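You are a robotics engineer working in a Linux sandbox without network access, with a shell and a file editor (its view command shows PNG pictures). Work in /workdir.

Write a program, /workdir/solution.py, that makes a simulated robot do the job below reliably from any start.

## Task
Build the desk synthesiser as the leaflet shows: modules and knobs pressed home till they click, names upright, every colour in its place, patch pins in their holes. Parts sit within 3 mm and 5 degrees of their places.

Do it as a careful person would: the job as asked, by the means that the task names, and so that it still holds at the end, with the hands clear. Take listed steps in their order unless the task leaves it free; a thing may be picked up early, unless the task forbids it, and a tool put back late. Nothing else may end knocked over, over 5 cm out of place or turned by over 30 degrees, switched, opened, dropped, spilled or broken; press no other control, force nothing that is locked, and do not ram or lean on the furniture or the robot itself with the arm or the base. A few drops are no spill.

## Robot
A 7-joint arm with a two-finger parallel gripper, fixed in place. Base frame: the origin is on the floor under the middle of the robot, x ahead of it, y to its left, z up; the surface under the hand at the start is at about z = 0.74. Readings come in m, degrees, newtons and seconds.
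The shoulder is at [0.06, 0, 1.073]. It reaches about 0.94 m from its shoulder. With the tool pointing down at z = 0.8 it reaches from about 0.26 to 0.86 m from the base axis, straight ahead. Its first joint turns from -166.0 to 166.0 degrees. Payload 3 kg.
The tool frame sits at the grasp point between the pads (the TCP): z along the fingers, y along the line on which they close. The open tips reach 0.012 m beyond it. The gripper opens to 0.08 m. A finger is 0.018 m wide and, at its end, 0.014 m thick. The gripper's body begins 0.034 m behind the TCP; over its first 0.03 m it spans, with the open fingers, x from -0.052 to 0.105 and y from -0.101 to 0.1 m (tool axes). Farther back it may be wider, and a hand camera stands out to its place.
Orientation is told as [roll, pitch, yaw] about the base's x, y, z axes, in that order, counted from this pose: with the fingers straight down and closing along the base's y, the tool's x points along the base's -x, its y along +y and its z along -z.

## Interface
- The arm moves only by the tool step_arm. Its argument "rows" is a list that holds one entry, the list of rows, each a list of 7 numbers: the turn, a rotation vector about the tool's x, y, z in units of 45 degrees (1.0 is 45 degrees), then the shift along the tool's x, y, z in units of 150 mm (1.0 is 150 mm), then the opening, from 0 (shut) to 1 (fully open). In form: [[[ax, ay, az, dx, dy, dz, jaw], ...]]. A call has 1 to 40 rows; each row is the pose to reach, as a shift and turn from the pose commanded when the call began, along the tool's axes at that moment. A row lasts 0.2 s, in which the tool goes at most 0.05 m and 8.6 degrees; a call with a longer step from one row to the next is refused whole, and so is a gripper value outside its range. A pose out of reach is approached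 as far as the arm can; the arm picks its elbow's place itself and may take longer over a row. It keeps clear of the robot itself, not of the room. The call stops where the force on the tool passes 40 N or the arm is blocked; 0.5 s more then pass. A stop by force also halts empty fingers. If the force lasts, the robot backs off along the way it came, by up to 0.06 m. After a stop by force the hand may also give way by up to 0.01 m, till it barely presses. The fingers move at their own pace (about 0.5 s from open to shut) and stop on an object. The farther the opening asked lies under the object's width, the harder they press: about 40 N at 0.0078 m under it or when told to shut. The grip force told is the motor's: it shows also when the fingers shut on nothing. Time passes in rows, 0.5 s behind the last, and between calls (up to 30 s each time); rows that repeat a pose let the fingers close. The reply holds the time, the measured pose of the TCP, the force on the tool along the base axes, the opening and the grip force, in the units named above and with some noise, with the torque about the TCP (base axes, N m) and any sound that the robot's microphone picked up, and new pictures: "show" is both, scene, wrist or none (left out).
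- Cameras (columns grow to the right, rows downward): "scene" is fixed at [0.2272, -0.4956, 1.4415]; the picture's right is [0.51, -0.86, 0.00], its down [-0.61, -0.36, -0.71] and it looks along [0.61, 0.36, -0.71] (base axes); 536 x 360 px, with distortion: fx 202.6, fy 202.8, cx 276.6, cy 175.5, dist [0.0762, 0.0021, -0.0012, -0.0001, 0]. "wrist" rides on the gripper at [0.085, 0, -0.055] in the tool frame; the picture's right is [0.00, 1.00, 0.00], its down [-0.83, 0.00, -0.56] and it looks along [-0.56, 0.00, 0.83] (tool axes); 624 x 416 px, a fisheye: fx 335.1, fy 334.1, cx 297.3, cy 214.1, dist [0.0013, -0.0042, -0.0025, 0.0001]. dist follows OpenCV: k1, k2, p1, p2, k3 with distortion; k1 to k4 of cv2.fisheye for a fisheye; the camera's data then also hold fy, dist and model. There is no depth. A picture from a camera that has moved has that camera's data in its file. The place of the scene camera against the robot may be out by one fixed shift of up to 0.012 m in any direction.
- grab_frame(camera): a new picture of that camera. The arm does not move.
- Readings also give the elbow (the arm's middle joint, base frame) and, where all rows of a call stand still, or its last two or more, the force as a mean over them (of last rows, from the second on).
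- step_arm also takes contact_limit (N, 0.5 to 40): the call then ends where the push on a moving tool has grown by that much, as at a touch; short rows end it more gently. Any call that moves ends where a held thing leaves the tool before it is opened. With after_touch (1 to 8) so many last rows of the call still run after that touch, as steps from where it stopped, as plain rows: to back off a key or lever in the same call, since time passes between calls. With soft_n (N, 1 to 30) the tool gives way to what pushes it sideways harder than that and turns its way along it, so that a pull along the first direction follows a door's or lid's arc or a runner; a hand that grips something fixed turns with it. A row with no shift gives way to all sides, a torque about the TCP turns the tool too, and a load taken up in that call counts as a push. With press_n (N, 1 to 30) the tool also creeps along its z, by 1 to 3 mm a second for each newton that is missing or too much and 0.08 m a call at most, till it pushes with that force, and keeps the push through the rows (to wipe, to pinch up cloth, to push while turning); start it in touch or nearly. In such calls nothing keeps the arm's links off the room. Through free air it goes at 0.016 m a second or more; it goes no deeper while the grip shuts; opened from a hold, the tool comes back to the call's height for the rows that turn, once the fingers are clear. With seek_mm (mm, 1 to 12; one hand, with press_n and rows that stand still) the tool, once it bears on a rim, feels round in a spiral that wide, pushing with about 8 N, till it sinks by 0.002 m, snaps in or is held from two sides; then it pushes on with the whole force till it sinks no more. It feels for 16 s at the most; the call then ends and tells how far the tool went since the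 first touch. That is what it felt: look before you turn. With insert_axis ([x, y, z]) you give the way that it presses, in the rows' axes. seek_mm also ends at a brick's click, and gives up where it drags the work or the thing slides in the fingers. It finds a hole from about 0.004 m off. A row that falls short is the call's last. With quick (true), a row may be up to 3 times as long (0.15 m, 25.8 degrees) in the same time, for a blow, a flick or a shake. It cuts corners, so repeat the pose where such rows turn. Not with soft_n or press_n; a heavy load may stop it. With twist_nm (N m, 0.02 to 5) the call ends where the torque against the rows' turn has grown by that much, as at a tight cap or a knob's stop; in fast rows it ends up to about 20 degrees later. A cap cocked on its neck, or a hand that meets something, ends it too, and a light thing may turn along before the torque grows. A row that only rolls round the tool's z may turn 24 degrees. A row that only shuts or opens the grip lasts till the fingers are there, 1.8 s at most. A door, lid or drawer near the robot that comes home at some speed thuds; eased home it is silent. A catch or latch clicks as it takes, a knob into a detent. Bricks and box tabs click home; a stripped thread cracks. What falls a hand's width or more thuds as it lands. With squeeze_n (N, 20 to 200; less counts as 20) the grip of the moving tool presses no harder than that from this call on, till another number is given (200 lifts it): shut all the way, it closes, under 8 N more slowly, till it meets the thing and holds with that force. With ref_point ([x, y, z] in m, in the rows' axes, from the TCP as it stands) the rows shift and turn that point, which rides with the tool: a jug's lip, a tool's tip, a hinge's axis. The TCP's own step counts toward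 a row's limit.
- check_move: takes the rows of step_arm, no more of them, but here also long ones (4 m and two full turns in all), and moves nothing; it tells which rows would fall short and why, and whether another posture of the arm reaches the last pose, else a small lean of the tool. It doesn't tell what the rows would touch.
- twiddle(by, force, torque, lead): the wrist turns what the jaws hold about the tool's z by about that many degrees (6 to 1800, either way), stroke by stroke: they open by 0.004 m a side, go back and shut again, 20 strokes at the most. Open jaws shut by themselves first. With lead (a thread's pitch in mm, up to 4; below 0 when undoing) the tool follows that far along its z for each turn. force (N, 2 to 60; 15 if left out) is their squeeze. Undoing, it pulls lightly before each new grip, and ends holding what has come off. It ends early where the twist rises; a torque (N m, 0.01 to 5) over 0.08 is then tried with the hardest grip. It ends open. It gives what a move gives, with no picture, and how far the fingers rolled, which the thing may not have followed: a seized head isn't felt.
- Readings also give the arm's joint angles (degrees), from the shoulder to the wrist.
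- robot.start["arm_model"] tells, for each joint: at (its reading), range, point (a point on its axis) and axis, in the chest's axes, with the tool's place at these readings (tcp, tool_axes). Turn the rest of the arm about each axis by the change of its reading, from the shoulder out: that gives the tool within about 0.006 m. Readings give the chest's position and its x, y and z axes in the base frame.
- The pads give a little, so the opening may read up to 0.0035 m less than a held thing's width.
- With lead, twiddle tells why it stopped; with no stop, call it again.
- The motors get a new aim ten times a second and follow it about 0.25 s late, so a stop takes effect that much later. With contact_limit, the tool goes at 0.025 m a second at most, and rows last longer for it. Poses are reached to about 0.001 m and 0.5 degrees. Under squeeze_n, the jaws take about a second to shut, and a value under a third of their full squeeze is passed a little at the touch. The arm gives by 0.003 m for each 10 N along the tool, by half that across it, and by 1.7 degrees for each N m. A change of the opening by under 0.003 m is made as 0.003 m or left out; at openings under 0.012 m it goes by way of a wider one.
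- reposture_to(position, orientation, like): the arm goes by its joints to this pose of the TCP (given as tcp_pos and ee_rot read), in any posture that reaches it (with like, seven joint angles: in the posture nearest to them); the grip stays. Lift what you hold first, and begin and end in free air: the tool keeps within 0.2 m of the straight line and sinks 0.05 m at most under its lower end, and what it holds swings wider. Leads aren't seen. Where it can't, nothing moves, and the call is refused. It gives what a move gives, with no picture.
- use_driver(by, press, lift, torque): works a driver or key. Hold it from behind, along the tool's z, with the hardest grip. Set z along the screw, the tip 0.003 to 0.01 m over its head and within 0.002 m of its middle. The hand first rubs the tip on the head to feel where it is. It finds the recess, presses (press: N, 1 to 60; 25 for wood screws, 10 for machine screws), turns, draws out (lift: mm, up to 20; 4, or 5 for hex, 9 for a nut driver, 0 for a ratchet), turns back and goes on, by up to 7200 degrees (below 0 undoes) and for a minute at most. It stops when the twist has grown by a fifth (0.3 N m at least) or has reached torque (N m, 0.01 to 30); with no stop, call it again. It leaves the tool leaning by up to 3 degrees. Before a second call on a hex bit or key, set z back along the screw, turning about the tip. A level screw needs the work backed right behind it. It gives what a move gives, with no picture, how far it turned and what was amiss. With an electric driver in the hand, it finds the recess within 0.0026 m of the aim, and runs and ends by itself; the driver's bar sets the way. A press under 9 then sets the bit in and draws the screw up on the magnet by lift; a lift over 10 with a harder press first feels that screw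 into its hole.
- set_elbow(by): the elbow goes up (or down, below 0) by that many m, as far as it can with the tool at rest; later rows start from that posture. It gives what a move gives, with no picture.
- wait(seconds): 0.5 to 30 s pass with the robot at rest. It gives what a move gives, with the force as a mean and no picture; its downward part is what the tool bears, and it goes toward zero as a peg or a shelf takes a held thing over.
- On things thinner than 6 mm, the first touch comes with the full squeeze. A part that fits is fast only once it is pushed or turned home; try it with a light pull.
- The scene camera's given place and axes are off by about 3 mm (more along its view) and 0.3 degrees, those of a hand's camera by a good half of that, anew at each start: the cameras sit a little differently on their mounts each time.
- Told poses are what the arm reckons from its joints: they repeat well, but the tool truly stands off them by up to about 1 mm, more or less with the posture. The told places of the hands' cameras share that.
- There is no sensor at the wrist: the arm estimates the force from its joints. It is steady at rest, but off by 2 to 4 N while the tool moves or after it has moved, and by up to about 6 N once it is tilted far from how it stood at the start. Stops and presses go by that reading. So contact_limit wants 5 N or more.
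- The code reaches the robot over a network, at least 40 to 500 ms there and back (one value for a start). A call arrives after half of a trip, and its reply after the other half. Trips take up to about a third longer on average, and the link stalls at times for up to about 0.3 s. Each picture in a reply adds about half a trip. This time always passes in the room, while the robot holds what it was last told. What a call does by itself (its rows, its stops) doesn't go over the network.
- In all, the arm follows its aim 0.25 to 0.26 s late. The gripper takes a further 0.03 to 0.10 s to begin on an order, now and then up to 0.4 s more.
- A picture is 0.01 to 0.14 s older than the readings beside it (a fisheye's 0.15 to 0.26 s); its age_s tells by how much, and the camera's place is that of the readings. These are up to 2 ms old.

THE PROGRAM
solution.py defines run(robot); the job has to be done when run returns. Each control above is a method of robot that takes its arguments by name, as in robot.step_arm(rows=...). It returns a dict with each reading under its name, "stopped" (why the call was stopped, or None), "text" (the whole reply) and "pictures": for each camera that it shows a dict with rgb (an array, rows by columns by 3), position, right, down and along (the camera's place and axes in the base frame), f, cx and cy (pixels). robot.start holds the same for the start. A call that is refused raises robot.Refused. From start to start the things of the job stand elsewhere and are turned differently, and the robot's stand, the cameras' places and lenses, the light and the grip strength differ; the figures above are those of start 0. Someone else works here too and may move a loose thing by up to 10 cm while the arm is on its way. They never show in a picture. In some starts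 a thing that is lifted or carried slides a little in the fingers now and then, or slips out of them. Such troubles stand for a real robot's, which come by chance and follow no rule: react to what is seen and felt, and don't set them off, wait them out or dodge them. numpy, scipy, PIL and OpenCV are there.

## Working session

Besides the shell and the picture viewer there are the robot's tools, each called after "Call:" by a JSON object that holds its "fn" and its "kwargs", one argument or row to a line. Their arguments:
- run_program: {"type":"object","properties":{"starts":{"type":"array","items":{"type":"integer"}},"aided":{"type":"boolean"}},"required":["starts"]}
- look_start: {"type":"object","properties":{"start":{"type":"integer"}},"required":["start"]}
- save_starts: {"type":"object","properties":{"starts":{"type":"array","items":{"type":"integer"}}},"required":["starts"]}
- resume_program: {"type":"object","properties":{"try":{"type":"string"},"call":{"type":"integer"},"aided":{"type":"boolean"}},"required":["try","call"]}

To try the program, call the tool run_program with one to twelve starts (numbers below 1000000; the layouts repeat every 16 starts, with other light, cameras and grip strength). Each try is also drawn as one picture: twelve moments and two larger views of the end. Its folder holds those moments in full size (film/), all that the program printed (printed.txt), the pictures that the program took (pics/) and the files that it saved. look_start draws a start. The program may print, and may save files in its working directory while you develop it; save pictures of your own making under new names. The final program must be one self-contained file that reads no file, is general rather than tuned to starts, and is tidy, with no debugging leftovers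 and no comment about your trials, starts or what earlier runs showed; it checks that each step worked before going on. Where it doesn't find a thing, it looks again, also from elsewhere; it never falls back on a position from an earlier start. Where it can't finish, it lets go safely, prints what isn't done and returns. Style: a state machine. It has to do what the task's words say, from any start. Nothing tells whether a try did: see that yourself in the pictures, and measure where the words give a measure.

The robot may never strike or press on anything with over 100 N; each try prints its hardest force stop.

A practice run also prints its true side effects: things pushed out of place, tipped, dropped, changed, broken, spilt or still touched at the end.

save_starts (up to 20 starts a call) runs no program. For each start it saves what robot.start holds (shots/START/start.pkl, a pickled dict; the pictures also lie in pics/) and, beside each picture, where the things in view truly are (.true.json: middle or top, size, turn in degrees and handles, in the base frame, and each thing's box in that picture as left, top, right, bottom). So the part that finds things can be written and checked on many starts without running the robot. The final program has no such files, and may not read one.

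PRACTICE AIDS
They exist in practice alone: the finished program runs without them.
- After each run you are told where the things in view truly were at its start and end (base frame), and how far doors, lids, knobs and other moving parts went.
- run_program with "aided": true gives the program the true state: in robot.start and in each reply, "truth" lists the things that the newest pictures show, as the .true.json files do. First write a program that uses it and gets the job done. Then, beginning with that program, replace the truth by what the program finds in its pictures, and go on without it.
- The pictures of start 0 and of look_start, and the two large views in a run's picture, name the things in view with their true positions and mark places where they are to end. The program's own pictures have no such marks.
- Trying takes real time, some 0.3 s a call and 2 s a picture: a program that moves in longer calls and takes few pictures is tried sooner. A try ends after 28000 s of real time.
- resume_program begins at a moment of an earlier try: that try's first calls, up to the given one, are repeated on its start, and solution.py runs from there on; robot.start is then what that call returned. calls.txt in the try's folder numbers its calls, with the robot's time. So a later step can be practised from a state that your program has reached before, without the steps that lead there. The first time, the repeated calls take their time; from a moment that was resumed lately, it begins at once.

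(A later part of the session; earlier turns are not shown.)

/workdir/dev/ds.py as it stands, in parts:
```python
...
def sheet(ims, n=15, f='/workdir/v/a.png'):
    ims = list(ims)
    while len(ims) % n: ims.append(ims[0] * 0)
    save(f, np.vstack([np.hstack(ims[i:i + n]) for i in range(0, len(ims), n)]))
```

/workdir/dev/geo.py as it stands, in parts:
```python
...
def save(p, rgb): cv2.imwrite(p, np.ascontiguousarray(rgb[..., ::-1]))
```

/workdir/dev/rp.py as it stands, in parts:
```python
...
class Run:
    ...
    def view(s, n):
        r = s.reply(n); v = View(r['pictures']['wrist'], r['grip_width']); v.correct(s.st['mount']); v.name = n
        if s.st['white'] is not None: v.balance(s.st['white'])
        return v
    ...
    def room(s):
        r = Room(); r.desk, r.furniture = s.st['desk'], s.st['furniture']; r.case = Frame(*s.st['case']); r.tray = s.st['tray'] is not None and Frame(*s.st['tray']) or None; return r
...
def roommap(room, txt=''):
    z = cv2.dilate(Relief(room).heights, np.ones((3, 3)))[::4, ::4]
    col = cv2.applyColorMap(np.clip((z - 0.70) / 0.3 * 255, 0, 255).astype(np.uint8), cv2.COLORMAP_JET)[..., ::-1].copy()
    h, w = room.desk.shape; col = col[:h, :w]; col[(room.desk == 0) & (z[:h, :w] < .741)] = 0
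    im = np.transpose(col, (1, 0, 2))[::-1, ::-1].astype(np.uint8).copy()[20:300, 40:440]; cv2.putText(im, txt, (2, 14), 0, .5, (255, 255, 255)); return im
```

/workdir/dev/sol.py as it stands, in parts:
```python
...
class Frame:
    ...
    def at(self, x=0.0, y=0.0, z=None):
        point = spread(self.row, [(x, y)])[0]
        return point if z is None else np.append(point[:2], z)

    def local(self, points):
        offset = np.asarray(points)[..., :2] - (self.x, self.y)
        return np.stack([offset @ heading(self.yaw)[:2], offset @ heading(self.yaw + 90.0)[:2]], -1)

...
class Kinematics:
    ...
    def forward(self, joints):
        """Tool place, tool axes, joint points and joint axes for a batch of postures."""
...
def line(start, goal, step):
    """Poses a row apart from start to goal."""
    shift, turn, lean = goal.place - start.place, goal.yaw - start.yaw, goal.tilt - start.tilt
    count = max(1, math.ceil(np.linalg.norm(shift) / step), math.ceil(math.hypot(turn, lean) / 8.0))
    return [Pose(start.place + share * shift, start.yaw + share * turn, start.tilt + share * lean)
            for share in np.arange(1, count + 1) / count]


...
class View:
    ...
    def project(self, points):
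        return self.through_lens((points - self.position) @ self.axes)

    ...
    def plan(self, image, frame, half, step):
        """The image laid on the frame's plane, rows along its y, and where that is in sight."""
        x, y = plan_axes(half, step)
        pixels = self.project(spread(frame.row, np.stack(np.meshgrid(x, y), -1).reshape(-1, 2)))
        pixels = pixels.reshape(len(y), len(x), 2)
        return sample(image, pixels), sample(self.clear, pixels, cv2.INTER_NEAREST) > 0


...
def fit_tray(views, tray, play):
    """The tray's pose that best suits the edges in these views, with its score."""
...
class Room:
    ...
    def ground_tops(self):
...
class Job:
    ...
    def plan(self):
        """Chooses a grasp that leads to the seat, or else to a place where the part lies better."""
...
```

Call:
{"fn": "run_program", "kwargs": {
  "starts": [48,49,50,51,52,53,54,55,56,57,58,59]
}}

```text
start 48: the program did not end by itself; ended at 129 s after 26 calls; force stops 0; side effects: none; picture: runs/017_start48/film.png
truly, at the start (base frame, m): synthesiser case middle [0.468, 0.357, 0.762], turned -142.0 degrees; patch pin middle [0.766, 0.284, 0.746], turned 30.0 degrees; patch pin middle [0.868, 0.085, 0.746], turned -34.0 degrees; patch pin middle [0.798, 0.046, 0.749], turned 24.0 degrees; patch pin middle [0.774, 0.211, 0.752], turned 59.0 degrees; patch pin middle [0.859, 0.167, 0.746], turned -140.0 degrees; patch pin middle [0.861, 0.208, 0.746], turned 16.0 degrees; oscillator module middle [0.324, 0.59, 0.769], turned -48.0 degrees; filter module middle [0.264, 0.434, 0.769], turned -48.0 degrees; envelope module middle [0.274, 0.646, 0.769], turned -48.0 degrees; echo module middle [0.163, 0.544, 0.769], turned -48.0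 degrees; output module middle [0.375, 0.535, 0.769], turned -48.0 degrees; round knob middle [0.624, 0.225, 0.748], turned 118.0 degrees; round knob middle [0.668, 0.053, 0.754], turned 45.0 degrees; round knob middle [0.616, 0.001, 0.754], turned -123.0 degrees; round knob middle [0.507, 0.128, 0.748], turned 110.0 degrees
truly, at the end (base frame, m): synthesiser case middle [0.468, 0.357, 0.762], turned -142.0 degrees; patch pin middle [0.766, 0.284, 0.746], turned 30.0 degrees; patch pin middle [0.868, 0.085, 0.746], turned -34.0 degrees; patch pin middle [0.798, 0.046, 0.749], turned 24.0 degrees; patch pin middle [0.774, 0.211, 0.752], turned 59.0 degrees; patch pin middle [0.859, 0.167, 0.746], turned -140.0 degrees; patch pin middle [0.861, 0.208, 0.746], turned 16.0 degrees; oscillator module middle [0.324, 0.59, 0.769], turned -48.0 degrees; filter module middle [0.264, 0.434, 0.769], turned -48.0 degrees; envelope module middle [0.274, 0.646, 0.769], turned -48.0 degrees; echo module middle [0.163, 0.544, 0.769], turned -48.0 degrees; output module middle [0.375, 0.535, 0.769], turned -48.0 degrees; round knob middle [0.624, 0.225, 0.748], turned 118.0 degrees; round knob middle [0.668, 0.053, 0.754], turned 45.0 degrees; round knob middle [0.616, 0.001, 0.754], turned -123.0 degrees; round knob middle [0.507, 0.128, 0.748], turned 110.0 degrees

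start 49: the program ran to its end; ended at 1154 s after 401 calls; force stops 0; side effects: none; picture: runs/017_start49/film.png
truly, at the start (base frame, m): synthesiser case middle [0.517, 0.484, 0.762], turned -46.0 degrees; patch pin middle [0.723, 0.426, 0.746], turned 12.0 degrees; patch pin middle [0.739, 0.213, 0.752], turned 153.0 degrees; patch pin middle [0.767, 0.192, 0.752], turned 75.0 degrees; patch pin middle [0.775, 0.451, 0.746], turned -92.0 degrees; patch pin middle [0.649, 0.106, 0.754], turned 173.0 degrees; patch pin middle [0.691, 0.336, 0.752], turned 147.0 degrees; oscillator module middle [0.315, 0.732, 0.769], turned -45.0 degrees; filter module middle [0.262, 0.573, 0.769], turned -45.0 degrees; envelope module middle [0.262, 0.785, 0.769], turned -45.0 degrees; echo module middle [0.196, 0.631, 0.769], turned -13.0 degrees; output module middle [0.368, 0.679, 0.769], turned -45.0 degrees; round knob middle [0.528, 0.235, 0.748], turned -7.0 degrees; round knob middle [0.662, 0.17, 0.754], turned 102.0 degrees; round knob middle [0.882, 0.276, 0.748], turned 149.0 degrees; round knob middle [0.544, 0.301, 0.748], turned -81.0 degrees
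truly, at the end (base frame, m): synthesiser case middle [0.516, 0.483, 0.762], turned -46.0 degrees; patch pin middle [0.608, 0.389, 0.783], turned 178.0 degrees; patch pin middle [0.593, 0.436, 0.783], turned -136.0 degrees; patch pin middle [0.577, 0.389, 0.783], turned 131.0 degrees; patch pin middle [0.592, 0.343, 0.783], turned -92.0 degrees; patch pin middle [0.639, 0.389, 0.783], turned -150.0 degrees; patch pin middle [0.546, 0.39, 0.783], turned 132.0 degrees; oscillator module middle [0.416, 0.584, 0.777], turned -45.0 degrees; filter module middle [0.449, 0.552, 0.777], turned -45.0 degrees; envelope module middle [0.481, 0.519, 0.777], turned -46.0 degrees; echo module middle [0.513, 0.486, 0.777], turned -46.0 degrees; output module middle [0.545, 0.453, 0.777], turned -46.0 degrees; round knob middle [0.441, 0.608, 0.793], turned -1.0 degrees; round knob middle [0.392, 0.561, 0.793], turned 108.0 degrees; round knob middle [0.473, 0.576, 0.793], turned 149.0 degrees; round knob middle [0.505, 0.543, 0.793], turned -85.0 degrees
fitted 20 calls 402 real 2604 noentry@118 missed@260 missed@265 missed@270 back_off@318 give_up_part@319 back_off@322 give_up_part@323 back_off@326 give_up_part@327

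start 50: the program ran to its end; ended at 1813 s after 675 calls; force stops 2, the hardest at 40 N; side effects: none; picture: runs/017_start50/film.png
truly, at the start (base frame, m): synthesiser case middle [0.439, 0.305, 0.762], turned -122.0 degrees; patch pin middle [0.745, 0.26, 0.746], turned 27.0 degrees; patch pin middle [0.805, 0.057, 0.746], turned 130.0 degrees; patch pin middle [0.761, -0.039, 0.746], turned 85.0 degrees; patch pin middle [0.817, 0.1, 0.753], turned 67.0 degrees; patch pin middle [0.695, 0.194, 0.755], turned 150.0 degrees; oscillator module middle [0.301, 0.565, 0.769], turned -48.0 degrees; filter module middle [0.241, 0.408, 0.769], turned -48.0 degrees; envelope module middle [0.25, 0.62, 0.769], turned -48.0 degrees; echo module middle [0.177, 0.49, 0.769], turned -167.0 degrees; output module middle [0.351, 0.509, 0.769], turned -48.0 degrees; round knob middle [0.556, 0.041, 0.754], turned -174.0 degrees; round knob middle [0.587, -0.075, 0.748], turned -27.0 degrees; round knob middle [0.644, -0.073, 0.754], turned 97.0 degrees; round knob middle [0.66, 0.111, 0.754], turned 166.0 degrees; round knob middle [0.632, -0.008, 0.754], turned 42.0 degrees
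truly, at the end (base frame, m): synthesiser case middle [0.44, 0.305, 0.762], turned -122.0 degrees; patch pin middle [0.411, 0.219, 0.783], turned -139.0 degrees; patch pin middle [0.369, 0.194, 0.783], turned -98.0 degrees; patch pin middle [0.32, 0.199, 0.783], turned -136.0 degrees; patch pin middle [0.362, 0.224, 0.783], turned -152.0 degrees; patch pin middle [0.376, 0.164, 0.783], turned -104.0 degrees; patch pin middle [0.355, 0.255, 0.783], turned -93.0 degrees; oscillator module middle [0.516, 0.425, 0.777], turned -122.0 degrees; filter module middle [0.491, 0.386, 0.777], turned -122.0 degrees; envelope module middle [0.466, 0.348, 0.777], turned -123.0 degrees; echo module middle [0.442, 0.309, 0.777], turned -123.0 degrees; output module middle [0.417, 0.27, 0.777], turned -122.0 degrees; round knob middle [0.413, 0.327, 0.793], turned -171.0 degrees; round knob middle [0.495, 0.329, 0.793], turned -73.0 degrees; round knob middle [0.438, 0.366, 0.793], turned 104.0 degrees; round knob middle [0.487, 0.443, 0.793], turned 113.0 degrees
truly, parts that move: kitchen scale tare button slides from 0 (shut) to 2 (open) mm: -0 at the start, -0 to -0 on the way, -0 at the end
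fitted 20 calls 676 real 3413 missed@150 missed@155 missed@160 missed@165 missed@170 missed@175 missed@180 missed@185 missed@190 missed@195 missed@200 missed@205 missed@210 missed@215 missed@220 missed@225 missed@232 missed@238 missed@243 missed@249 missed@255 missed@260 missed@265 missed@271 missed@277

start 51: the program ran to its end; ended at 1026 s after 370 calls; force stops 0; side effects: none; picture: runs/017_start51/film.png
truly, at the start (base frame, m): synthesiser case middle [0.504, 0.364, 0.762], turned 134.0 degrees; patch pin middle [0.757, 0.251, 0.754], turned 139.0 degrees; patch pin middle [0.785, 0.073, 0.746], turned 160.0 degrees; patch pin middle [0.711, 0.07, 0.752], turned -62.0 degrees; patch pin middle [0.743, 0.306, 0.746], turned 36.0 degrees; patch pin middle [0.785, 0.17, 0.764], turned -45.0 degrees; patch pin middle [0.823, 0.252, 0.746], turned 1.0 degrees; oscillator module middle [0.279, 0.626, 0.769], turned -45.0 degrees; filter module middle [0.226, 0.467, 0.769], turned -45.0 degrees; envelope module middle [0.226, 0.679, 0.769], turned -45.0 degrees; echo module middle [0.158, 0.547, 0.769], turned 82.0 degrees; output module middle [0.332, 0.573, 0.769], turned -45.0 degrees; round knob middle [0.505, 0.19, 0.748], turned -142.0 degrees; round knob middle [0.842, 0.176, 0.748], turned 98.0 degrees; round knob middle [0.62, -0.001, 0.754], turned 57.0 degrees; round knob middle [0.545, 0.174, 0.748], turned -112.0 degrees
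truly, at the end (base frame, m): synthesiser case middle [0.504, 0.364, 0.762], turned 134.0 degrees; patch pin middle [0.413, 0.459, 0.783], turned 59.0 degrees; patch pin middle [0.427, 0.412, 0.783], turned -161.0 degrees; patch pin middle [0.429, 0.505, 0.783], turned 89.0 degrees; patch pin middle [0.443, 0.458, 0.783], turned -56.0 degrees; patch pin middle [0.475, 0.458, 0.783], turned -76.0 degrees; patch pin middle [0.381, 0.46, 0.783], turned 47.0 degrees; oscillator module middle [0.602, 0.262, 0.777], turned 134.0 degrees; filter module middle [0.57, 0.295, 0.777], turned 134.0 degrees; envelope module middle [0.538, 0.328, 0.777], turned 134.0 degrees; echo module middle [0.506, 0.362, 0.777], turned 133.0 degrees; output module middle [0.475, 0.395, 0.777], turned 134.0 degrees; round knob middle [0.531, 0.385, 0.793], turned -145.0 degrees; round knob middle [0.595, 0.319, 0.793], turned 119.0 degrees; round knob middle [0.482, 0.338, 0.793], turned 55.0 degrees; round knob middle [0.514, 0.305, 0.793], turned -116.0 degrees
fitted 20 calls 371 real 2412 missed@56 search_again@85 noentry@108 missed@271 missed@276 noentry@305

start 52: the program did not end by itself; ended at 115 s after 27 calls; force stops 0; side effects: none; picture: runs/017_start52/film.png
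truly, at the start (base frame, m): synthesiser case middle [0.494, 0.369, 0.762], turned -44.0 degrees; patch pin middle [0.788, 0.076, 0.746], turned -144.0 degrees; patch pin middle [0.73, 0.173, 0.752], turned 57.0 degrees; patch pin middle [0.707, 0.445, 0.746], turned 37.0 degrees; patch pin middle [0.848, 0.213, 0.752], turned 37.0 degrees; patch pin middle [0.733, 0.327, 0.756], turned -146.0 degrees; oscillator module middle [0.315, 0.661, 0.769], turned -45.0 degrees; filter module middle [0.262, 0.502, 0.769], turned -45.0 degrees; envelope module middle [0.262, 0.714, 0.769], turned -45.0 degrees; echo module middle [0.161, 0.571, 0.769], turned 14.0 degrees; output module middle [0.368, 0.608, 0.769], turned -45.0 degrees; round knob middle [0.646, 0.204, 0.754], turned -10.0 degrees; round knob middle [0.668, 0.124, 0.754], turned 45.0 degrees; round knob middle [0.672, 0.068, 0.754], turned 88.0 degrees; round knob middle [0.504, 0.182, 0.748], turned 170.0 degrees; round knob middle [0.633, 0.088, 0.754], turned 45.0 degrees
truly, at the end (base frame, m): synthesiser case middle [0.494, 0.369, 0.762], turned -44.0 degrees; patch pin middle [0.718, 0.28, 0.752], turned 135.0 degrees; patch pin middle [0.788, 0.076, 0.746], turned -144.0 degrees; patch pin middle [0.73, 0.173, 0.752], turned 57.0 degrees; patch pin middle [0.707, 0.445, 0.746], turned 37.0 degrees; patch pin middle [0.848, 0.213, 0.752], turned 37.0 degrees; patch pin middle [0.733, 0.327, 0.756], turned -146.0 degrees; oscillator module middle [0.315, 0.661, 0.769], turned -45.0 degrees; filter module middle [0.262, 0.502, 0.769], turned -45.0 degrees; envelope module middle [0.262, 0.714, 0.769], turned -45.0 degrees; echo module middle [0.161, 0.571, 0.769], turned 14.0 degrees; output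 module middle [0.368, 0.608, 0.769], turned -45.0 degrees; round knob middle [0.646, 0.204, 0.754], turned -10.0 degrees; round knob middle [0.668, 0.124, 0.754], turned 45.0 degrees; round knob middle [0.672, 0.068, 0.754], turned 88.0 degrees; round knob middle [0.504, 0.182, 0.748], turned 170.0 degrees

start 53: the program ran to its end; ended at 1041 s after 357 calls; force stops 1, the hardest at 40 N; side effects: none; picture: runs/017_start53/film.png
truly, at the start (base frame, m): synthesiser case middle [0.481, 0.347, 0.762], turned 69.0 degrees; patch pin middle [0.734, 0.297, 0.746], turned -174.0 degrees; patch pin middle [0.855, 0.085, 0.746], turned 135.0 degrees; patch pin middle [0.81, 0.052, 0.746], turned -18.0 degrees; patch pin middle [0.703, 0.261, 0.746], turned 84.0 degrees; patch pin middle [0.696, -0.002, 0.752], turned -20.0 degrees; patch pin middle [0.822, 0.252, 0.746], turned -117.0 degrees; oscillator module middle [0.32, 0.597, 0.769], turned -43.0 degrees; filter module middle [0.273, 0.436, 0.769], turned -43.0 degrees; envelope module middle [0.265, 0.648, 0.769], turned -43.0 degrees; echo module middle [0.186, 0.507, 0.769], turned -46.0 degrees; output module middle [0.375, 0.546, 0.769], turned -43.0 degrees; round knob middle [0.501, 0.085, 0.748], turned -30.0 degrees; round knob middle [0.654, 0.059, 0.754], turned 155.0 degrees; round knob middle [0.703, -0.098, 0.748], turned -123.0 degrees; round knob middle [0.59, 0.18, 0.748], turned -27.0 degrees
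truly, at the end (base frame, m): synthesiser case middle [0.481, 0.346, 0.762], turned 69.0 degrees; patch pin middle [0.529, 0.469, 0.783], turned 81.0 degrees; patch pin middle [0.493, 0.437, 0.783], turned -36.0 degrees; patch pin middle [0.578, 0.474, 0.783], turned -97.0 degrees; patch pin middle [0.542, 0.441, 0.783], turned -172.0 degrees; patch pin middle [0.555, 0.412, 0.783], turned -38.0 degrees; patch pin middle [0.517, 0.498, 0.783], turned 37.0 degrees; oscillator module middle [0.429, 0.214, 0.777], turned 69.0 degrees; filter module middle [0.446, 0.257, 0.777], turned 69.0 degrees; envelope module middle [0.463, 0.3, 0.777], turned 69.0 degrees; echo module middle [0.479, 0.343, 0.777], turned 69.0 degrees; output module middle [0.497, 0.385, 0.777], turned 69.0 degrees; round knob middle [0.465, 0.398, 0.793], turned -84.0 degrees; round knob middle [0.461, 0.202, 0.793], turned 164.0 degrees; round knob middle [0.447, 0.355, 0.793], turned 7.0 degrees; round knob middle [0.431, 0.312, 0.793], turned -28.0 degrees
fitted 20 calls 358 real 2435 missed@104 gone@106 search_again@221

start 54: the program ran to its end; ended at 1108 s after 415 calls; force stops 1, the hardest at 40 N; side effects: none; picture: runs/017_start54/film.png
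truly, at the start (base frame, m): synthesiser case middle [0.443, 0.308, 0.762], turned -46.0 degrees; patch pin middle [0.722, 0.238, 0.746], turned -109.0 degrees; patch pin middle [0.785, 0.06, 0.746], turned -3.0 degrees; patch pin middle [0.719, 0.04, 0.746], turned 166.0 degrees; patch pin middle [0.673, 0.239, 0.754], turned 70.0 degrees; patch pin middle [0.799, 0.19, 0.746], turned 10.0 degrees; patch pin middle [0.625, 0.3, 0.746], turned -161.0 degrees; oscillator module middle [0.264, 0.606, 0.769], turned -45.0 degrees; filter module middle [0.21, 0.447, 0.769], turned -45.0 degrees; envelope module middle [0.211, 0.659, 0.769], turned -45.0 degrees; echo module middle [0.118, 0.541, 0.77], turned -100.0 degrees; output module middle [0.317, 0.553, 0.769], turned -45.0 degrees; round knob middle [0.616, 0.1, 0.754], turned -168.0 degrees; round knob middle [0.598, 0.053, 0.754], turned 45.0 degrees; round knob middle [0.527, -0.016, 0.748], turned 57.0 degrees; round knob middle [0.447, 0.096, 0.748], turned -146.0 degrees
truly, at the end (base frame, m): synthesiser case middle [0.442, 0.307, 0.762], turned -45.0 degrees; patch pin middle [0.535, 0.214, 0.783], turned -177.0 degrees; patch pin middle [0.52, 0.26, 0.783], turned -128.0 degrees; patch pin middle [0.503, 0.213, 0.783], turned -138.0 degrees; patch pin middle [0.518, 0.166, 0.783], turned -150.0 degrees; patch pin middle [0.566, 0.213, 0.783], turned -101.0 degrees; patch pin middle [0.473, 0.214, 0.783], turned 61.0 degrees; oscillator module middle [0.342, 0.408, 0.777], turned -45.0 degrees; filter module middle [0.375, 0.375, 0.777], turned -45.0 degrees; envelope module middle [0.407, 0.343, 0.777], turned -45.0 degrees; echo module middle [0.439, 0.31, 0.777], turned -45.0 degrees; output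 module middle [0.472, 0.277, 0.777], turned -45.0 degrees; round knob middle [0.415, 0.286, 0.793], turned -150.0 degrees; round knob middle [0.318, 0.384, 0.793], turned 59.0 degrees; round knob middle [0.399, 0.399, 0.793], turned 61.0 degrees; round knob middle [0.351, 0.351, 0.793], turned -146.0 degrees
fitted 20 calls 416 real 2543 after_slip@33 search_again@50 after_slip@59 search_again@64 after_slip@197 after_slip@302

start 55: the simulator could not run this start; take another

start 56: the program ran to its end; ended at 892 s after 325 calls; force stops 0; side effects: none; picture: runs/017_start56/film.png
truly, at the start (base frame, m): synthesiser case middle [0.481, 0.405, 0.762], turned -102.0 degrees; patch pin middle [0.752, 0.343, 0.746], turned 115.0 degrees; patch pin middle [0.732, 0.147, 0.752], turned -94.0 degrees; patch pin middle [0.759, 0.157, 0.752], turned -121.0 degrees; patch pin middle [0.699, 0.351, 0.746], turned -28.0 degrees; patch pin middle [0.82, 0.205, 0.764], turned -45.0 degrees; patch pin middle [0.737, 0.386, 0.746], turned -63.0 degrees; oscillator module middle [0.335, 0.683, 0.769], turned -46.0 degrees; filter module middle [0.28, 0.525, 0.769], turned -46.0 degrees; envelope module middle [0.283, 0.737, 0.769], turned -46.0 degrees; echo module middle [0.175, 0.632, 0.769], turned -46.0 degrees; output module middle [0.387, 0.629, 0.769], turned -46.0 degrees; round knob middle [0.663, 0.174, 0.754], turned 69.0 degrees; round knob middle [0.689, 0.119, 0.754], turned 99.0 degrees; round knob middle [0.651, 0.0, 0.748], turned 97.0 degrees; round knob middle [0.633, 0.159, 0.754], turned 45.0 degrees
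truly, at the end (base frame, m): synthesiser case middle [0.481, 0.405, 0.762], turned -102.0 degrees; patch pin middle [0.453, 0.276, 0.783], turned -77.0 degrees; patch pin middle [0.484, 0.314, 0.783], turned -147.0 degrees; patch pin middle [0.436, 0.302, 0.783], turned -148.0 degrees; patch pin middle [0.405, 0.263, 0.783], turned -86.0 degrees; patch pin middle [0.469, 0.249, 0.783], turned -102.0 degrees; patch pin middle [0.42, 0.328, 0.783], turned 72.0 degrees; oscillator module middle [0.51, 0.543, 0.777], turned -102.0 degrees; filter module middle [0.501, 0.499, 0.778], turned -102.0 degrees; envelope module middle [0.491, 0.454, 0.777], turned -102.0 degrees; echo module middle [0.481, 0.409, 0.777], turned -102.0 degrees; output module middle [0.472, 0.364, 0.777], turned -102.0 degrees; round knob middle [0.544, 0.537, 0.793], turned 72.0 degrees; round knob middle [0.524, 0.446, 0.793], turned 109.0 degrees; round knob middle [0.534, 0.492, 0.794], turned 145.0 degrees; round knob middle [0.477, 0.55, 0.793], turned 48.0 degrees
fitted 20 calls 326 real 2280 noentry@282

start 57: the simulator could not run this start; take another

start 58: the program did not end by itself; ended at 95 s after 23 calls; force stops 0; side effects: none; picture: runs/017_start58/film.png
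truly, at the start (base frame, m): synthesiser case middle [0.441, 0.335, 0.762], turned -50.0 degrees; patch pin middle [0.789, 0.248, 0.746], turned 93.0 degrees; patch pin middle [0.705, 0.066, 0.752], turned 64.0 degrees; patch pin middle [0.73, 0.018, 0.746], turned -101.0 degrees; patch pin middle [0.732, 0.263, 0.746], turned -178.0 degrees; patch pin middle [0.75, 0.134, 0.764], turned -45.0 degrees; patch pin middle [0.661, 0.315, 0.746], turned 0.0 degrees; oscillator module middle [0.252, 0.599, 0.769], turned -48.0 degrees; filter module middle [0.192, 0.443, 0.769], turned -48.0 degrees; envelope module middle [0.202, 0.655, 0.769], turned -48.0 degrees; echo module middle [0.127, 0.503, 0.769], turned 157.0 degrees; output module middle [0.303, 0.544, 0.769], turned -48.0 degrees; round knob middle [0.49, 0.125, 0.748], turned 128.0 degrees; round knob middle [0.598, 0.053, 0.754], turned 45.0 degrees; round knob middle [0.598, -0.018, 0.754], turned 45.0 degrees; round knob middle [0.447, 0.082, 0.748], turned 88.0 degrees
truly, at the end (base frame, m): synthesiser case middle [0.441, 0.335, 0.762], turned -50.0 degrees; patch pin middle [0.789, 0.248, 0.746], turned 93.0 degrees; patch pin middle [0.705, 0.066, 0.752], turned 64.0 degrees; patch pin middle [0.73, 0.018, 0.746], turned -101.0 degrees; patch pin middle [0.732, 0.263, 0.746], turned -178.0 degrees; patch pin middle [0.75, 0.134, 0.764], turned -45.0 degrees; patch pin middle [0.661, 0.315, 0.746], turned 0.0 degrees; oscillator module middle [0.252, 0.599, 0.769], turned -48.0 degrees; filter module middle [0.192, 0.443, 0.769], turned -48.0 degrees; envelope module middle [0.202, 0.655, 0.769], turned -48.0 degrees; echo module middle [0.127, 0.503, 0.769], turned 157.0 degrees; output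 module middle [0.303, 0.544, 0.769], turned -48.0 degrees; round knob middle [0.49, 0.125, 0.748], turned 128.0 degrees; round knob middle [0.598, 0.053, 0.754], turned 45.0 degrees; round knob middle [0.598, -0.018, 0.754], turned 45.0 degrees; round knob middle [0.447, 0.082, 0.748], turned 88.0 degrees

start 59: the program ran to its end; ended at 1147 s after 409 calls; force stops 0; side effects: none; picture: runs/017_start59/film.png
truly, at the start (base frame, m): synthesiser case middle [0.576, 0.376, 0.762], turned 52.0 degrees; patch pin middle [0.761, 0.342, 0.746], turned -163.0 degrees; patch pin middle [0.772, 0.221, 0.746], turned 142.0 degrees; patch pin middle [0.779, 0.287, 0.746], turned -112.0 degrees; oscillator module middle [0.448, 0.641, 0.769], turned -35.0 degrees; filter module middle [0.422, 0.475, 0.769], turned -35.0 degrees; envelope module middle [0.387, 0.684, 0.769], turned -35.0 degrees; echo module middle [0.332, 0.543, 0.769], turned -122.0 degrees; output module middle [0.509, 0.598, 0.769], turned -35.0 degrees; round knob middle [0.774, 0.088, 0.754], turned 45.0 degrees; round knob middle [0.772, -0.011, 0.754], turned -35.0 degrees; round knob middle [0.882, 0.011, 0.748], turned -96.0 degrees; round knob middle [0.619, 0.129, 0.748], turned -40.0 degrees; round knob middle [0.82, 0.037, 0.754], turned 58.0 degrees; module board middle [0.404, 0.58, 0.744], turned -35.0 degrees
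truly, at the end (base frame, m): synthesiser case middle [0.576, 0.376, 0.762], turned 52.0 degrees; patch pin middle [0.658, 0.479, 0.783], turned -154.0 degrees; patch pin middle [0.613, 0.459, 0.783], turned 80.0 degrees; patch pin middle [0.661, 0.448, 0.783], turned 96.0 degrees; patch pin middle [0.706, 0.469, 0.783], turned 101.0 degrees; patch pin middle [0.655, 0.51, 0.783], turned 68.0 degrees; patch pin middle [0.665, 0.417, 0.783], turned 180.0 degrees; oscillator module middle [0.488, 0.265, 0.777], turned 52.0 degrees; filter module middle [0.516, 0.301, 0.777], turned 52.0 degrees; envelope module middle [0.545, 0.337, 0.777], turned 52.0 degrees; echo module middle [0.573, 0.373, 0.777], turned 51.0 degrees; output module middle [0.602, 0.409, 0.777], turned 51.0 degrees; round knob middle [0.6, 0.351, 0.793], turned 39.0 degrees; round knob middle [0.514, 0.243, 0.793], turned 79.0 degrees; round knob middle [0.571, 0.316, 0.793], turned -32.0 degrees; round knob middle [0.518, 0.358, 0.793], turned 95.0 degrees
truly, parts that move: heated propagator warmth selector turns from 0 (shut) to 150 (open) degrees: 0 at the start, 0 to 0 on the way, 0 at the end
fitted 20 calls 410 real 2652 after_slip@35 search_again@67 after_slip@78 search_again@82 search_again@114 missed@122 missed@254 gone@256 roll@272 noentry@282
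```

```bash
cd /workdir; for s in 48 52 58; do ls runs/017_start$s; cat runs/017_start$s/printed.txt; tail -3 runs/017_start$s/calls.txt; done; free -m; cat /sys/fs/cgroup/memory.max /sys/fs/cgroup/memory.peak /sys/fs/cgroup/memory.events 2>/dev/null; df -h /workdir | tail -1
```

```text
calls.txt
film
film.png
pics
printed.txt
solution.py
24 124.7 s step_arm
25 127.2 s step_arm
26 129.3 s reposture_to
calls.txt
film
film.png
pics
printed.txt
solution.py
25 105.2 s step_arm
26 112.5 s reposture_to
27 114.7 s step_arm
calls.txt
film
film.png
pics
printed.txt
solution.py
21 87.6 s step_arm
22 92.7 s step_arm
23 95.0 s step_arm
               total        used        free      shared  buff/cache   available
Mem:            3984         352        3641          13         212        3632
Swap:              0           0           0
/dev/vda        252G  2.5G   79G   3% /
```

```bash
cd /workdir && cat > dev/lg.sh <<'E'
#!/bin/sh
# lg.sh run first last: log lines between two call numbers
awk -v a=$2 -v b=$3 '/^    #/{n=substr($1,2)+0} n>=a-1&&n<=b' runs/*$1/log.txt | grep -v '^  loose' | sed -E 's/stopped in row ([0-9]+): ([^;]{0,40})[^|]*/S\1:\2/; s/contact_limit/cl/' | cut -c1-${4:-170}
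E
chmod +x dev/lg.sh; dev/lg.sh start50 143 170; echo; dev/lg.sh start49 314 324
```

```text
    #142 step n2  t398 [0.4628, 0.4045, 0.7958] F[1.0, -0.9, -0.8] w0.0232  stops so far: 1, the hardest at 40 N
    #143 step n3  t400 [0.4616, 0.4049, 0.8233] F[1.2, -0.2, -0.9] w0.0232  stops so far: 1, the hardest at 40 N
  held c[-0.0002  0.      0.0074]
check [lower knob of the filter module try 1]
    #144 step n8  PIC t402 [0.4465, 0.2797, 0.9411] F[1.6, -1.7, -0.4] w0.0802  stops so far: 1, the hardest at 40 N
  case [  0.4396   0.3056   0.78   237.4585] mount [ 0.0009 -0.0009  0.0013 -0.005  -0.0018  0.0006]
choose [lower knob of the filter module try 1]
  part black knob [ 0.5868 -0.0736  0.7485] ax[-0. -0. -1.] q0.61 f0
inspect [upper knob of the envelope module try 0]
    #145 step n12  PIC t406 [0.548, -0.1208, 0.8799] F[1.5, -1.4, -0.3] w0.0802  stops so far: 1, the hardest at 40 N
    #146 step n4  PIC t408 [0.6463, -0.068, 0.8803] F[1.6, -0.7, -1.5] w0.0802  stops so far: 1, the hardest at 40 N
  part black knob [ 0.587  -0.074   0.7485] ax[-0. -0. -1.] q0.61 f0
plan [upper knob of the envelope module try 1]
  grasp [ 0.587 -0.074  0.756] yaw 45 tilt 0.0 open 0.026 c[0.     0.     0.0075] lean -0 v2.52 -> [0.4952 0.3295 0.7929]
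grip [upper knob of the envelope module try 1]
    #147 step n17  t413 [0.5871, -0.0741, 0.7763] F[0.4, -0.3, -0.6] w0.0262  stops so far: 1, the hardest at 40 N
    #148 step n5 cl=8.0 t415 [0.5872, -0.0743, 0.7615] F[0.8, -0.3, -0.3] w0.0262 S5:the force on the tool changed by as much| stopped in row 5: the force on the tool cha
    #149 step n3  t416 [0.5872, -0.0742, 0.7911] F[1.2, -0.5, 0.1] w0.0262  stops so far: 1, the hardest at 40 N
inspect [upper knob of the envelope module try 1]
    #150 step n10  PIC t419 [0.6378, -0.0418, 0.879] F[0.2, -0.7, 0.0] w0.0798  stops so far: 1, the hardest at 40 N
    #151 step n4  PIC t421 [0.5287, -0.0603, 0.8785] F[1.0, -0.3, -0.4] w0.0798  stops so far: 1, the hardest at 40 N
  part black knob [ 0.5865 -0.074   0.7485] ax[-0. -0. -1.] q0.64 f1
plan [upper knob of the envelope module try 2]
  grasp [ 0.5865 -0.074   0.756 ] yaw 45 tilt 0.0 open 0.026 c[0.     0.     0.0075] lean -0 v2.52 -> [0.4952 0.3295 0.7929]
grip [upper knob of the envelope module try 2]
    #152 step n11  t425 [0.5862, -0.0743, 0.7761] F[1.8, -0.4, 0.3] w0.0258  stops so far: 1, the hardest at 40 N
    #153 step n5 cl=8.0 t427 [0.5873, -0.0741, 0.7614] F[0.1, -1.1, 1.0] w0.0258 S5:the force on the tool changed by as much| stopped in row 5: the force on the tool chan
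    #154 step n3  t428 [0.5868, -0.0739, 0.7908] F[-0.1, -0.5, -0.4] w0.0258  stops so far: 1, the hardest at 40 N
inspect [upper knob of the envelope module try 2]
    #155 step n25  PIC t434 [0.5299, -0.0569, 0.8802] F[1.7, 0.6, -0.3] w0.0802  stops so far: 1, the hardest at 40 N
    #156 step n4  PIC t436 [0.6136, -0.1268, 0.8779] F[1.3, -0.3, -0.3] w0.0802  stops so far: 1, the hardest at 40 N
  part black knob [ 0.5872 -0.0738  0.7485] ax[-0. -0. -1.] q0.62 f2
plan [upper knob of the envelope module try 3]
  grasp [ 0.5872 -0.0738  0.756 ] yaw 45 tilt 0.0 open 0.026 c[0.     0.     0.0075] lean -0 v2.52 -> [0.4952 0.3295 0.7929]
grip [upper knob of the envelope module try 3]
    #157 step n26  t443 [0.5871, -0.074, 0.7767] F[1.0, -0.5, 0.2] w0.0258  stops so far: 1, the hardest at 40 N
    #158 step n5 cl=8.0 t445 [0.5877, -0.0743, 0.7613] F[0.9, 0.1, 0.3] w0.0258 S5:the force on the tool changed by as much| stopped in row 5: the force on the tool chang
    #159 step n3  t447 [0.587, -0.0742, 0.791] F[1.0, -0.7, -0.3] w0.0258  stops so far: 1, the hardest at 40 N
inspect [upper knob of the envelope module try 3]
    #160 step n16  PIC t451 [0.5504, -0.1217, 0.8797] F[1.2, -0.6, -0.8] w0.0802  stops so far: 1, the hardest at 40 N
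    #161 step n4  PIC t452 [0.6466, -0.0659, 0.8786] F[1.0, -1.4, -0.5] w0.0802  stops so far: 1, the hardest at 40 N
  part black knob [ 0.5872 -0.074   0.7485] ax[-0. -0. -1.] q0.62 f3
plan [upper knob of the envelope module try 4]
  grasp [ 0.5872 -0.074   0.756 ] yaw 45 tilt 0.0 open 0.026 c[0.     0.     0.0075] lean -0 v2.52 -> [0.4952 0.3295 0.7929]
grip [upper knob of the envelope module try 4]
    #162 step n17  t458 [0.5875, -0.0745, 0.7761] F[-0.3, -1.8, -0.3] w0.0262  stops so far: 1, the hardest at 40 N
    #163 step n5 cl=8.0 t459 [0.5876, -0.0741, 0.7613] F[1.4, -0.4, 0.0] w0.0262 S5:the force on the tool changed by as much| stopped in row 5: the force on the tool chan
    #164 step n3  t461 [0.5872, -0.0738, 0.7907] F[0.6, -1.2, -1.1] w0.0262  stops so far: 1, the hardest at 40 N
inspect [upper knob of the envelope module try 4]
    #165 step n7  PIC t463 [0.64, -0.1008, 0.8804] F[0.9, 0.1, -0.2] w0.0802  stops so far: 1, the hardest at 40 N
    #166 step n4  PIC t465 [0.5699, -0.0174, 0.8787] F[1.6, -0.9, -0.6] w0.0802  stops so far: 1, the hardest at 40 N
  part black knob [ 0.587  -0.0733  0.7485] ax[-0. -0. -1.] q0.63 f4
plan [upper knob of the envelope module try 5]
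  grasp [ 0.587  -0.0733  0.756 ] yaw 45 tilt 0.0 open 0.026 c[0.     0.     0.0075] lean -0 v2.52 -> [0.4952 0.3295 0.7929]
grip [upper knob of the envelope module try 5]
    #167 step n7  t468 [0.5868, -0.0723, 0.7759] F[-0.5, -0.3, -0.7] w0.0262  stops so far: 1, the hardest at 40 N
    #168 step n4 cl=8.0 t470 [0.5868, -0.0737, 0.7615] F[0.4, 0.0, 1.5] w0.0262 S4:the force on the tool changed by as much| stopped in row 4: the force on the tool chang
    #169 step n3  t472 [0.5868, -0.0733, 0.791] F[1.0, 0.5, 1.2] w0.0262  stops so far: 1, the hardest at 40 N
inspect [upper knob of the envelope module try 5]
    #170 step n15  PIC t476 [0.6044, -0.0159, 0.8791] F[0.6, -0.5, -0.2] w0.0802  stops so far: 1, the hardest at 40 N

    #313 step n31  PIC t938 [0.5142, 0.4537, 0.9404] F[1.3, -0.6, 0.3] w0.0798  
    #314 repo n0  t940 [0.5142, 0.4548, 0.94] F[1.0, -0.1, 1.7] w0.0798  
  case [  0.5143   0.4828   0.78   314.6654] mount [ 0.     -0.0003 -0.     -0.0037  0.0011 -0.0001]
choose [yellow pin in B3 try 2]
  part yellow pin [0.7673 0.4513 0.7417] ax[1.   0.01 0.  ] q0.65 f0
inspect [yellow pin in D4 try 0]
    #315 step n7  PIC t942 [0.7316, 0.4975, 0.8729] F[-0.3, -0.7, 0.2] w0.0798  
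    #316 step n4  PIC t945 [0.7593, 0.3935, 0.8717] F[1.4, -0.4, 0.7] w0.0798  
  part yellow pin [0.7679 0.4514 0.746 ] ax[ 1. -0.  0.] q0.71 f0
plan [yellow pin in D4 try 1]
  grasp [0.7647 0.4515 0.7555] yaw 180 tilt 45.0 open 0.022 c[-0.0045  0.      0.009 ] lean -45 v1.80 -> [0.5912 0.3424 0.79  ]
grip [yellow pin in D4 try 1]
    #317 step n6  t948 [0.7637, 0.4513, 0.7811] F[0.1, -0.7, 0.9] w0.0216 S6:the arm was blocked (forearm on somethin| stops so far: 1 | stopped in row 6: the arm was blo
  !! Hindered('the hand could not get there')
back_off [yellow pin in D4 try 1]
    #318 step n4  t950 [0.7639, 0.4515, 0.8194] F[-0.1, -0.7, 0.2] w0.0216  the forearm leant on something, up to 9 N | stops so far: 1
give_up_part [yellow pin in D4 try 2]
choose [yellow pin in D4 try 2]
  part yellow pin [0.7679 0.4514 0.746 ] ax[ 1. -0.  0.] q0.71 f1
inspect [yellow pin in D4 try 2]
    #319 step n4  PIC t952 [0.7353, 0.502, 0.8772] F[0.8, -1.0, 1.2] w0.0796  stops so far: 1
    #320 step n4  PIC t953 [0.7556, 0.3927, 0.8766] F[0.6, -1.0, 0.6] w0.0796  stops so far: 1
  part yellow pin [0.7675 0.4505 0.746 ] ax[ 1.   -0.02  0.  ] q0.72 f1
plan [yellow pin in D4 try 3]
  grasp [0.7659 0.4505 0.7555] yaw 179 tilt 45.0 open 0.022 c[-0.0056  0.      0.0079] lean -45 v1.81 -> [0.5912 0.3424 0.79  ]
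grip [yellow pin in D4 try 3]
    #321 step n6  t956 [0.7655, 0.4525, 0.7844] F[-0.3, -0.3, 1.5] w0.0214 S6:the arm was blocked (forearm on somethin| stops so far: 2 | stopped in row 6: the arm was bl
  !! Hindered('the hand could not get there')
back_off [yellow pin in D4 try 3]
    #322 step n4  t958 [0.7659, 0.4503, 0.8225] F[-0.3, -1.1, 1.2] w0.0214  the forearm leant on something, up to 13 N | stops so far: 2
give_up_part [yellow pin in D4 try 4]
choose [yellow pin in D4 try 4]
  part yellow pin [0.7675 0.4505 0.746 ] ax[ 1.   -0.02  0.  ] q0.72 f2
inspect [yellow pin in D4 try 4]
    #323 step n5  PIC t960 [0.7276, 0.495, 0.8773] F[1.1, -1.2, 1.4] w0.0796  stops so far: 2
    #324 step n4  PIC t962 [0.7649, 0.3907, 0.8766] F[1.1, -1.9, 0.9] w0.0796  stops so far: 2
  part yellow pin [0.7674 0.4509 0.746 ] ax[ 1.   -0.02  0.  ] q0.72 f2
plan [yellow pin in D4 try 5]
  grasp [0.7658 0.4509 0.7555] yaw 179 tilt 45.0 open 0.022 c[-0.0056  0.      0.0079] lean -45 v1.81 -> [0.5912 0.3424 0.79  ]
grip [yellow pin in D4 try 5]
```

```bash
cd /workdir/dev && cat > a.py <<'E'
from rp import *
R=Run('start49'); r=R.room()
print(R.calls[317][2]['text'])
j=np.radians(R.calls[317][2]['joint angles'])[None]
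tcp,ax,pts,_=R.K.forward(j); print(pts[0], tcp)
a=roommap(r,'49')
R2=Run('start50'); r2=R2.room(); print(r2.tray, r2.tray.local(np.array([.587,-.074,0])))
v=R2.view(145); im=v.rgb.astype(np.uint8).copy()
for z,c in r2.ground_tops()[4:]:
    c=c.copy(); c[:,2]=z
    for i in range(4):
        for u in v.project(np.linspace(c[i],c[(i+1)%4],40)): cv2.circle(im,tuple(np.round(u).astype(int).tolist()),1,(255,0,255),-1)
b=R.view(315).rgb.astype(np.uint8); c=R.view(313).rgb.astype(np.uint8)
a=cv2.resize(a,(624,416))
save('/workdir/v/a.png',np.vstack([np.hstack([a,im]),np.hstack([b,c])]))
E
python3 a.py; ls ../runs/017_start49/film
```

```text
clock: 947.5
tcp_pos: [0.7637, 0.4513, 0.7811]
ee_rot: [0.0, 44.8, 179.6]
wrist_force: [0.1, -0.7, 0.9]
moment: [-0.01, 0.44, 0.08]
grip_width: 0.0216
finger_force: 0.1
joint angles: [59.3, 75.3, -38.3, 69.5, 1.2, 11.1, -123.3]
elbow: [0.2681, 0.2509, 1.0909]
joints allow a turn about the tool's z of: [270.0, -110.0]
the forearm leant on something, up to 26 N
chest position: [-0.0002, -0.0003, 1.0731]
chest axes: [[1.0, 0.0, 0.0001], [0.0, 1.0, 0.0001], [-0.0001, -0.0001, 1.0]]
stops so far: 1
stopped in row 6: the arm was blocked (forearm on something outside); the commanded pose is now the measured one
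[[ 0.0598 -0.0002  1.0729]
 [ 0.0598 -0.0002  1.0729]
 [ 0.2159  0.2626  1.1531]
 [ 0.2682  0.2505  1.0904]
 [ 0.5827  0.3786  0.8931]
 [ 0.5827  0.3786  0.8931]
 [ 0.693   0.4513  0.8511]] [[0.7634 0.4507 0.7801]]
Frame(x=np.float64(0.6720856054122339), y=np.float64(0.05775097379729626), z=np.float64(0.749), yaw=np.float64(315.023220192181)) [ 0.0329 -0.1533]
00_0s.png
01_26s.png
02_104s.png
03_153s.png
04_191s.png
05_285s.png
06_355s.png
07_497s.png
08_618s.png
09_765s.png
10_1053s.png
11_1154s.png
```

View /workdir/v/a.png

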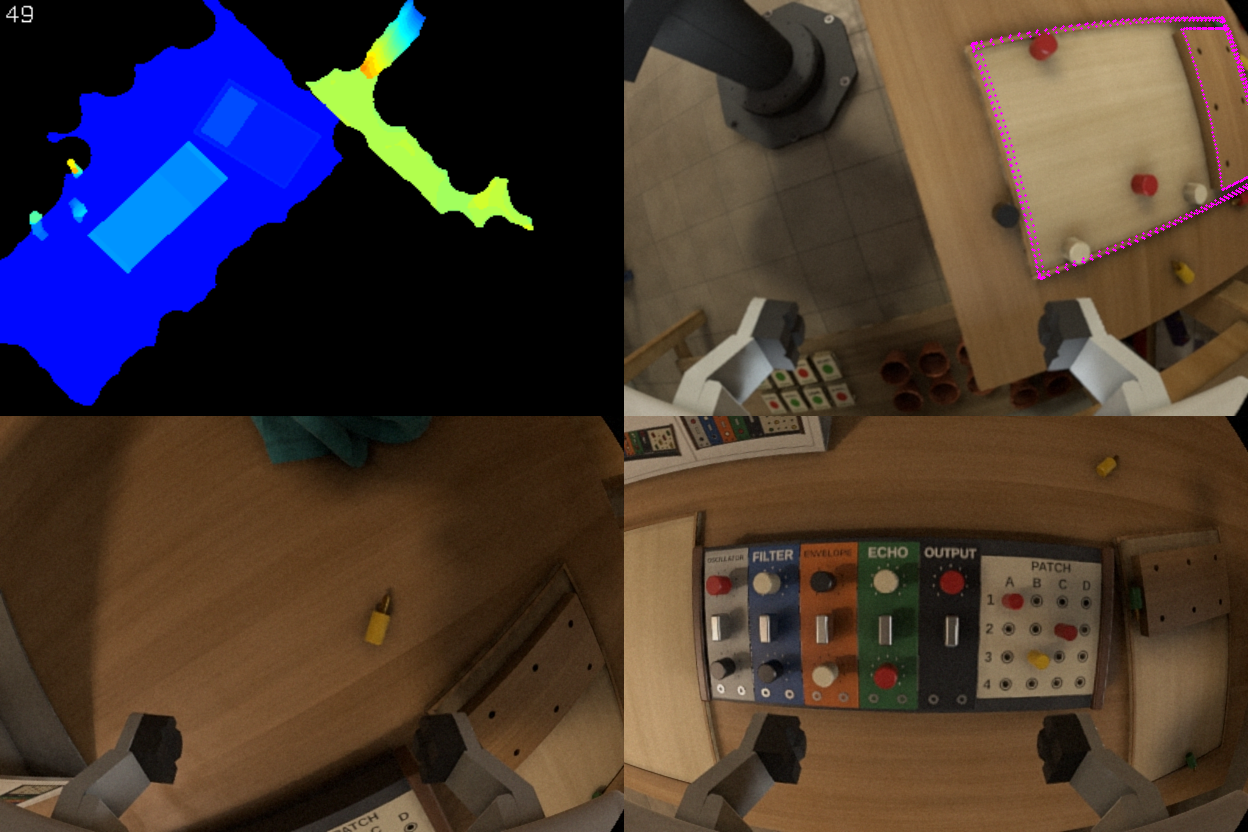

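View /workdir/runs/017_start49/film.png

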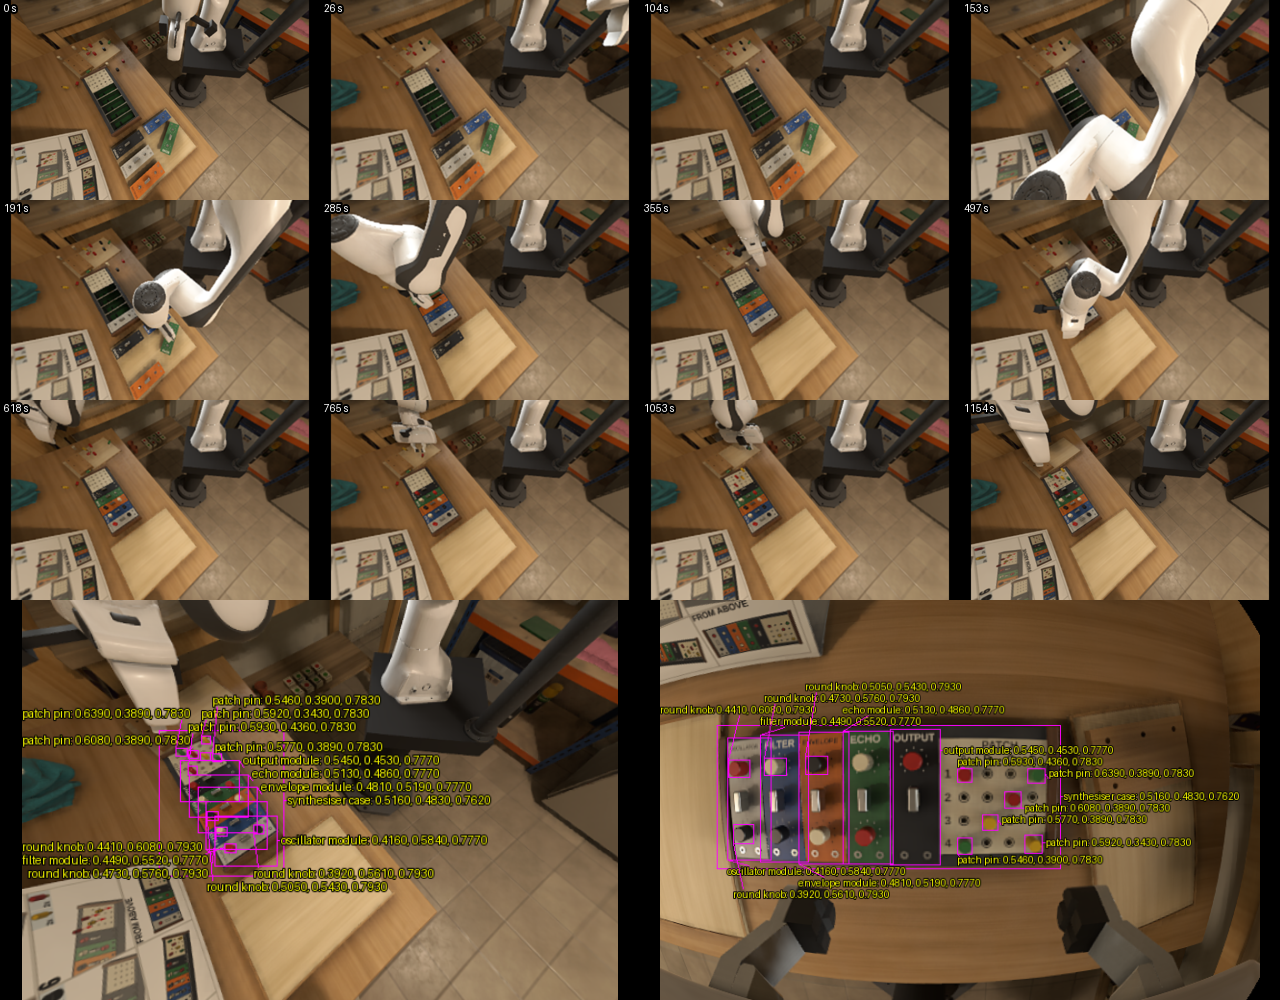

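```bash
cd /workdir/dev && cat > a.py <<'E'
from rp import *
ims=[]
for name in 'start49 start50 start51 start53 start54 start56 start59'.split():
    R=Run(name); r=R.room()
    L=open(R.d+'log.txt').read().split('\n'); i=L.index('find_parts [None try None]'); ns=[]
    for l in L[i+1:]:
        if not l.startswith('    #'): break
        if 'PIC' in l: ns.append(int(l.split()[0][1:]))
    V=[R.view(n) for n in ns]
    acc=0;cnt=1e-6
    for v in V:
        p,s=v.plan(v.rgb,r.tray,(0.11,0.165),0.0008); acc=acc+p*s[...,None]; cnt=cnt+s[...,None]
    im=np.clip(acc/cnt*1.2,0,255).astype(np.uint8).copy(); h,w=im.shape[:2]
    for x in(-1,1):
        for y in(-1,1):
            c=np.array([w//2+x*.085/.0008,h//2+y*.14/.0008]).round().astype(int)
            cv2.line(im,tuple(c.tolist()),tuple((c-(x*25,0)).tolist()),(255,0,255)); cv2.line(im,tuple(c.tolist()),tuple((c-(0,y*25)).tolist()),(255,0,255))
    cv2.putText(im,name,(30,60),0,.5,(0,0,255)); ims.append(im)
    q,t=fit_tray(V,r.tray,0.003); q2,t2=fit_tray(V,r.tray,0.008); print(name,round(q,3),r.tray.local(t.at()),round(q2,3),r.tray.local(t2.at()),[l for l in L if l.startswith('  tray')][0])
sheet(ims,4)
R=Run('start49'); j=np.radians(R.calls[317][2]['joint angles'])[None]; print(R.K.forward(j)[3][0,5], R.K.axes, R.K.points)
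E
python3 a.py
```

```text
start49 0.442 [0. 0.] 0.442 [0. 0.]   tray [  0.711    0.2291   0.749  327.0795]
start50 0.392 [ 0. -0.] 0.392 [0. 0.]   tray [  0.6721   0.0578   0.749  315.0232]
start51 0.438 [0. 0.] 0.438 [0. 0.]   tray [  0.6722   0.1261   0.749  314.9113]
start53 0.417 [0. 0.] 0.417 [0. 0.]   tray [  0.7067   0.093    0.749  315.0317]
start54 0.436 [0. 0.] 0.435 [0. 0.]   tray [  0.637    0.0932   0.749  315.303 ]
start56 0.404 [0. 0.] 0.404 [0. 0.]   tray [  0.7088   0.1625   0.749  315.0306]
start59 0.481 [-0.  0.] 0.48 [0. 0.]   tray [  0.8127   0.1272   0.749  314.6524]
[-0.5893  0.5532 -0.5888] [[ 0.      0.      1.    ]
 [-0.895   0.4461  0.    ]
 [-0.1814 -0.3639  0.9136]
 [-0.9027  0.4302 -0.0079]
 [ 0.323   0.6655 -0.6729]
 [-0.9     0.4359 -0.0009]
 [ 0.0008 -0.0005 -1.    ]] [[ 0.0598 -0.0002  1.0729]
 [ 0.0598 -0.0002  1.0729]
 [ 0.0025 -0.1152  1.3616]
 [ 0.0347 -0.047   1.3951]
 [ 0.1822  0.2589  1.1978]
 [ 0.1822  0.2589  1.1978]
 [ 0.2206  0.338   1.0907]]
```

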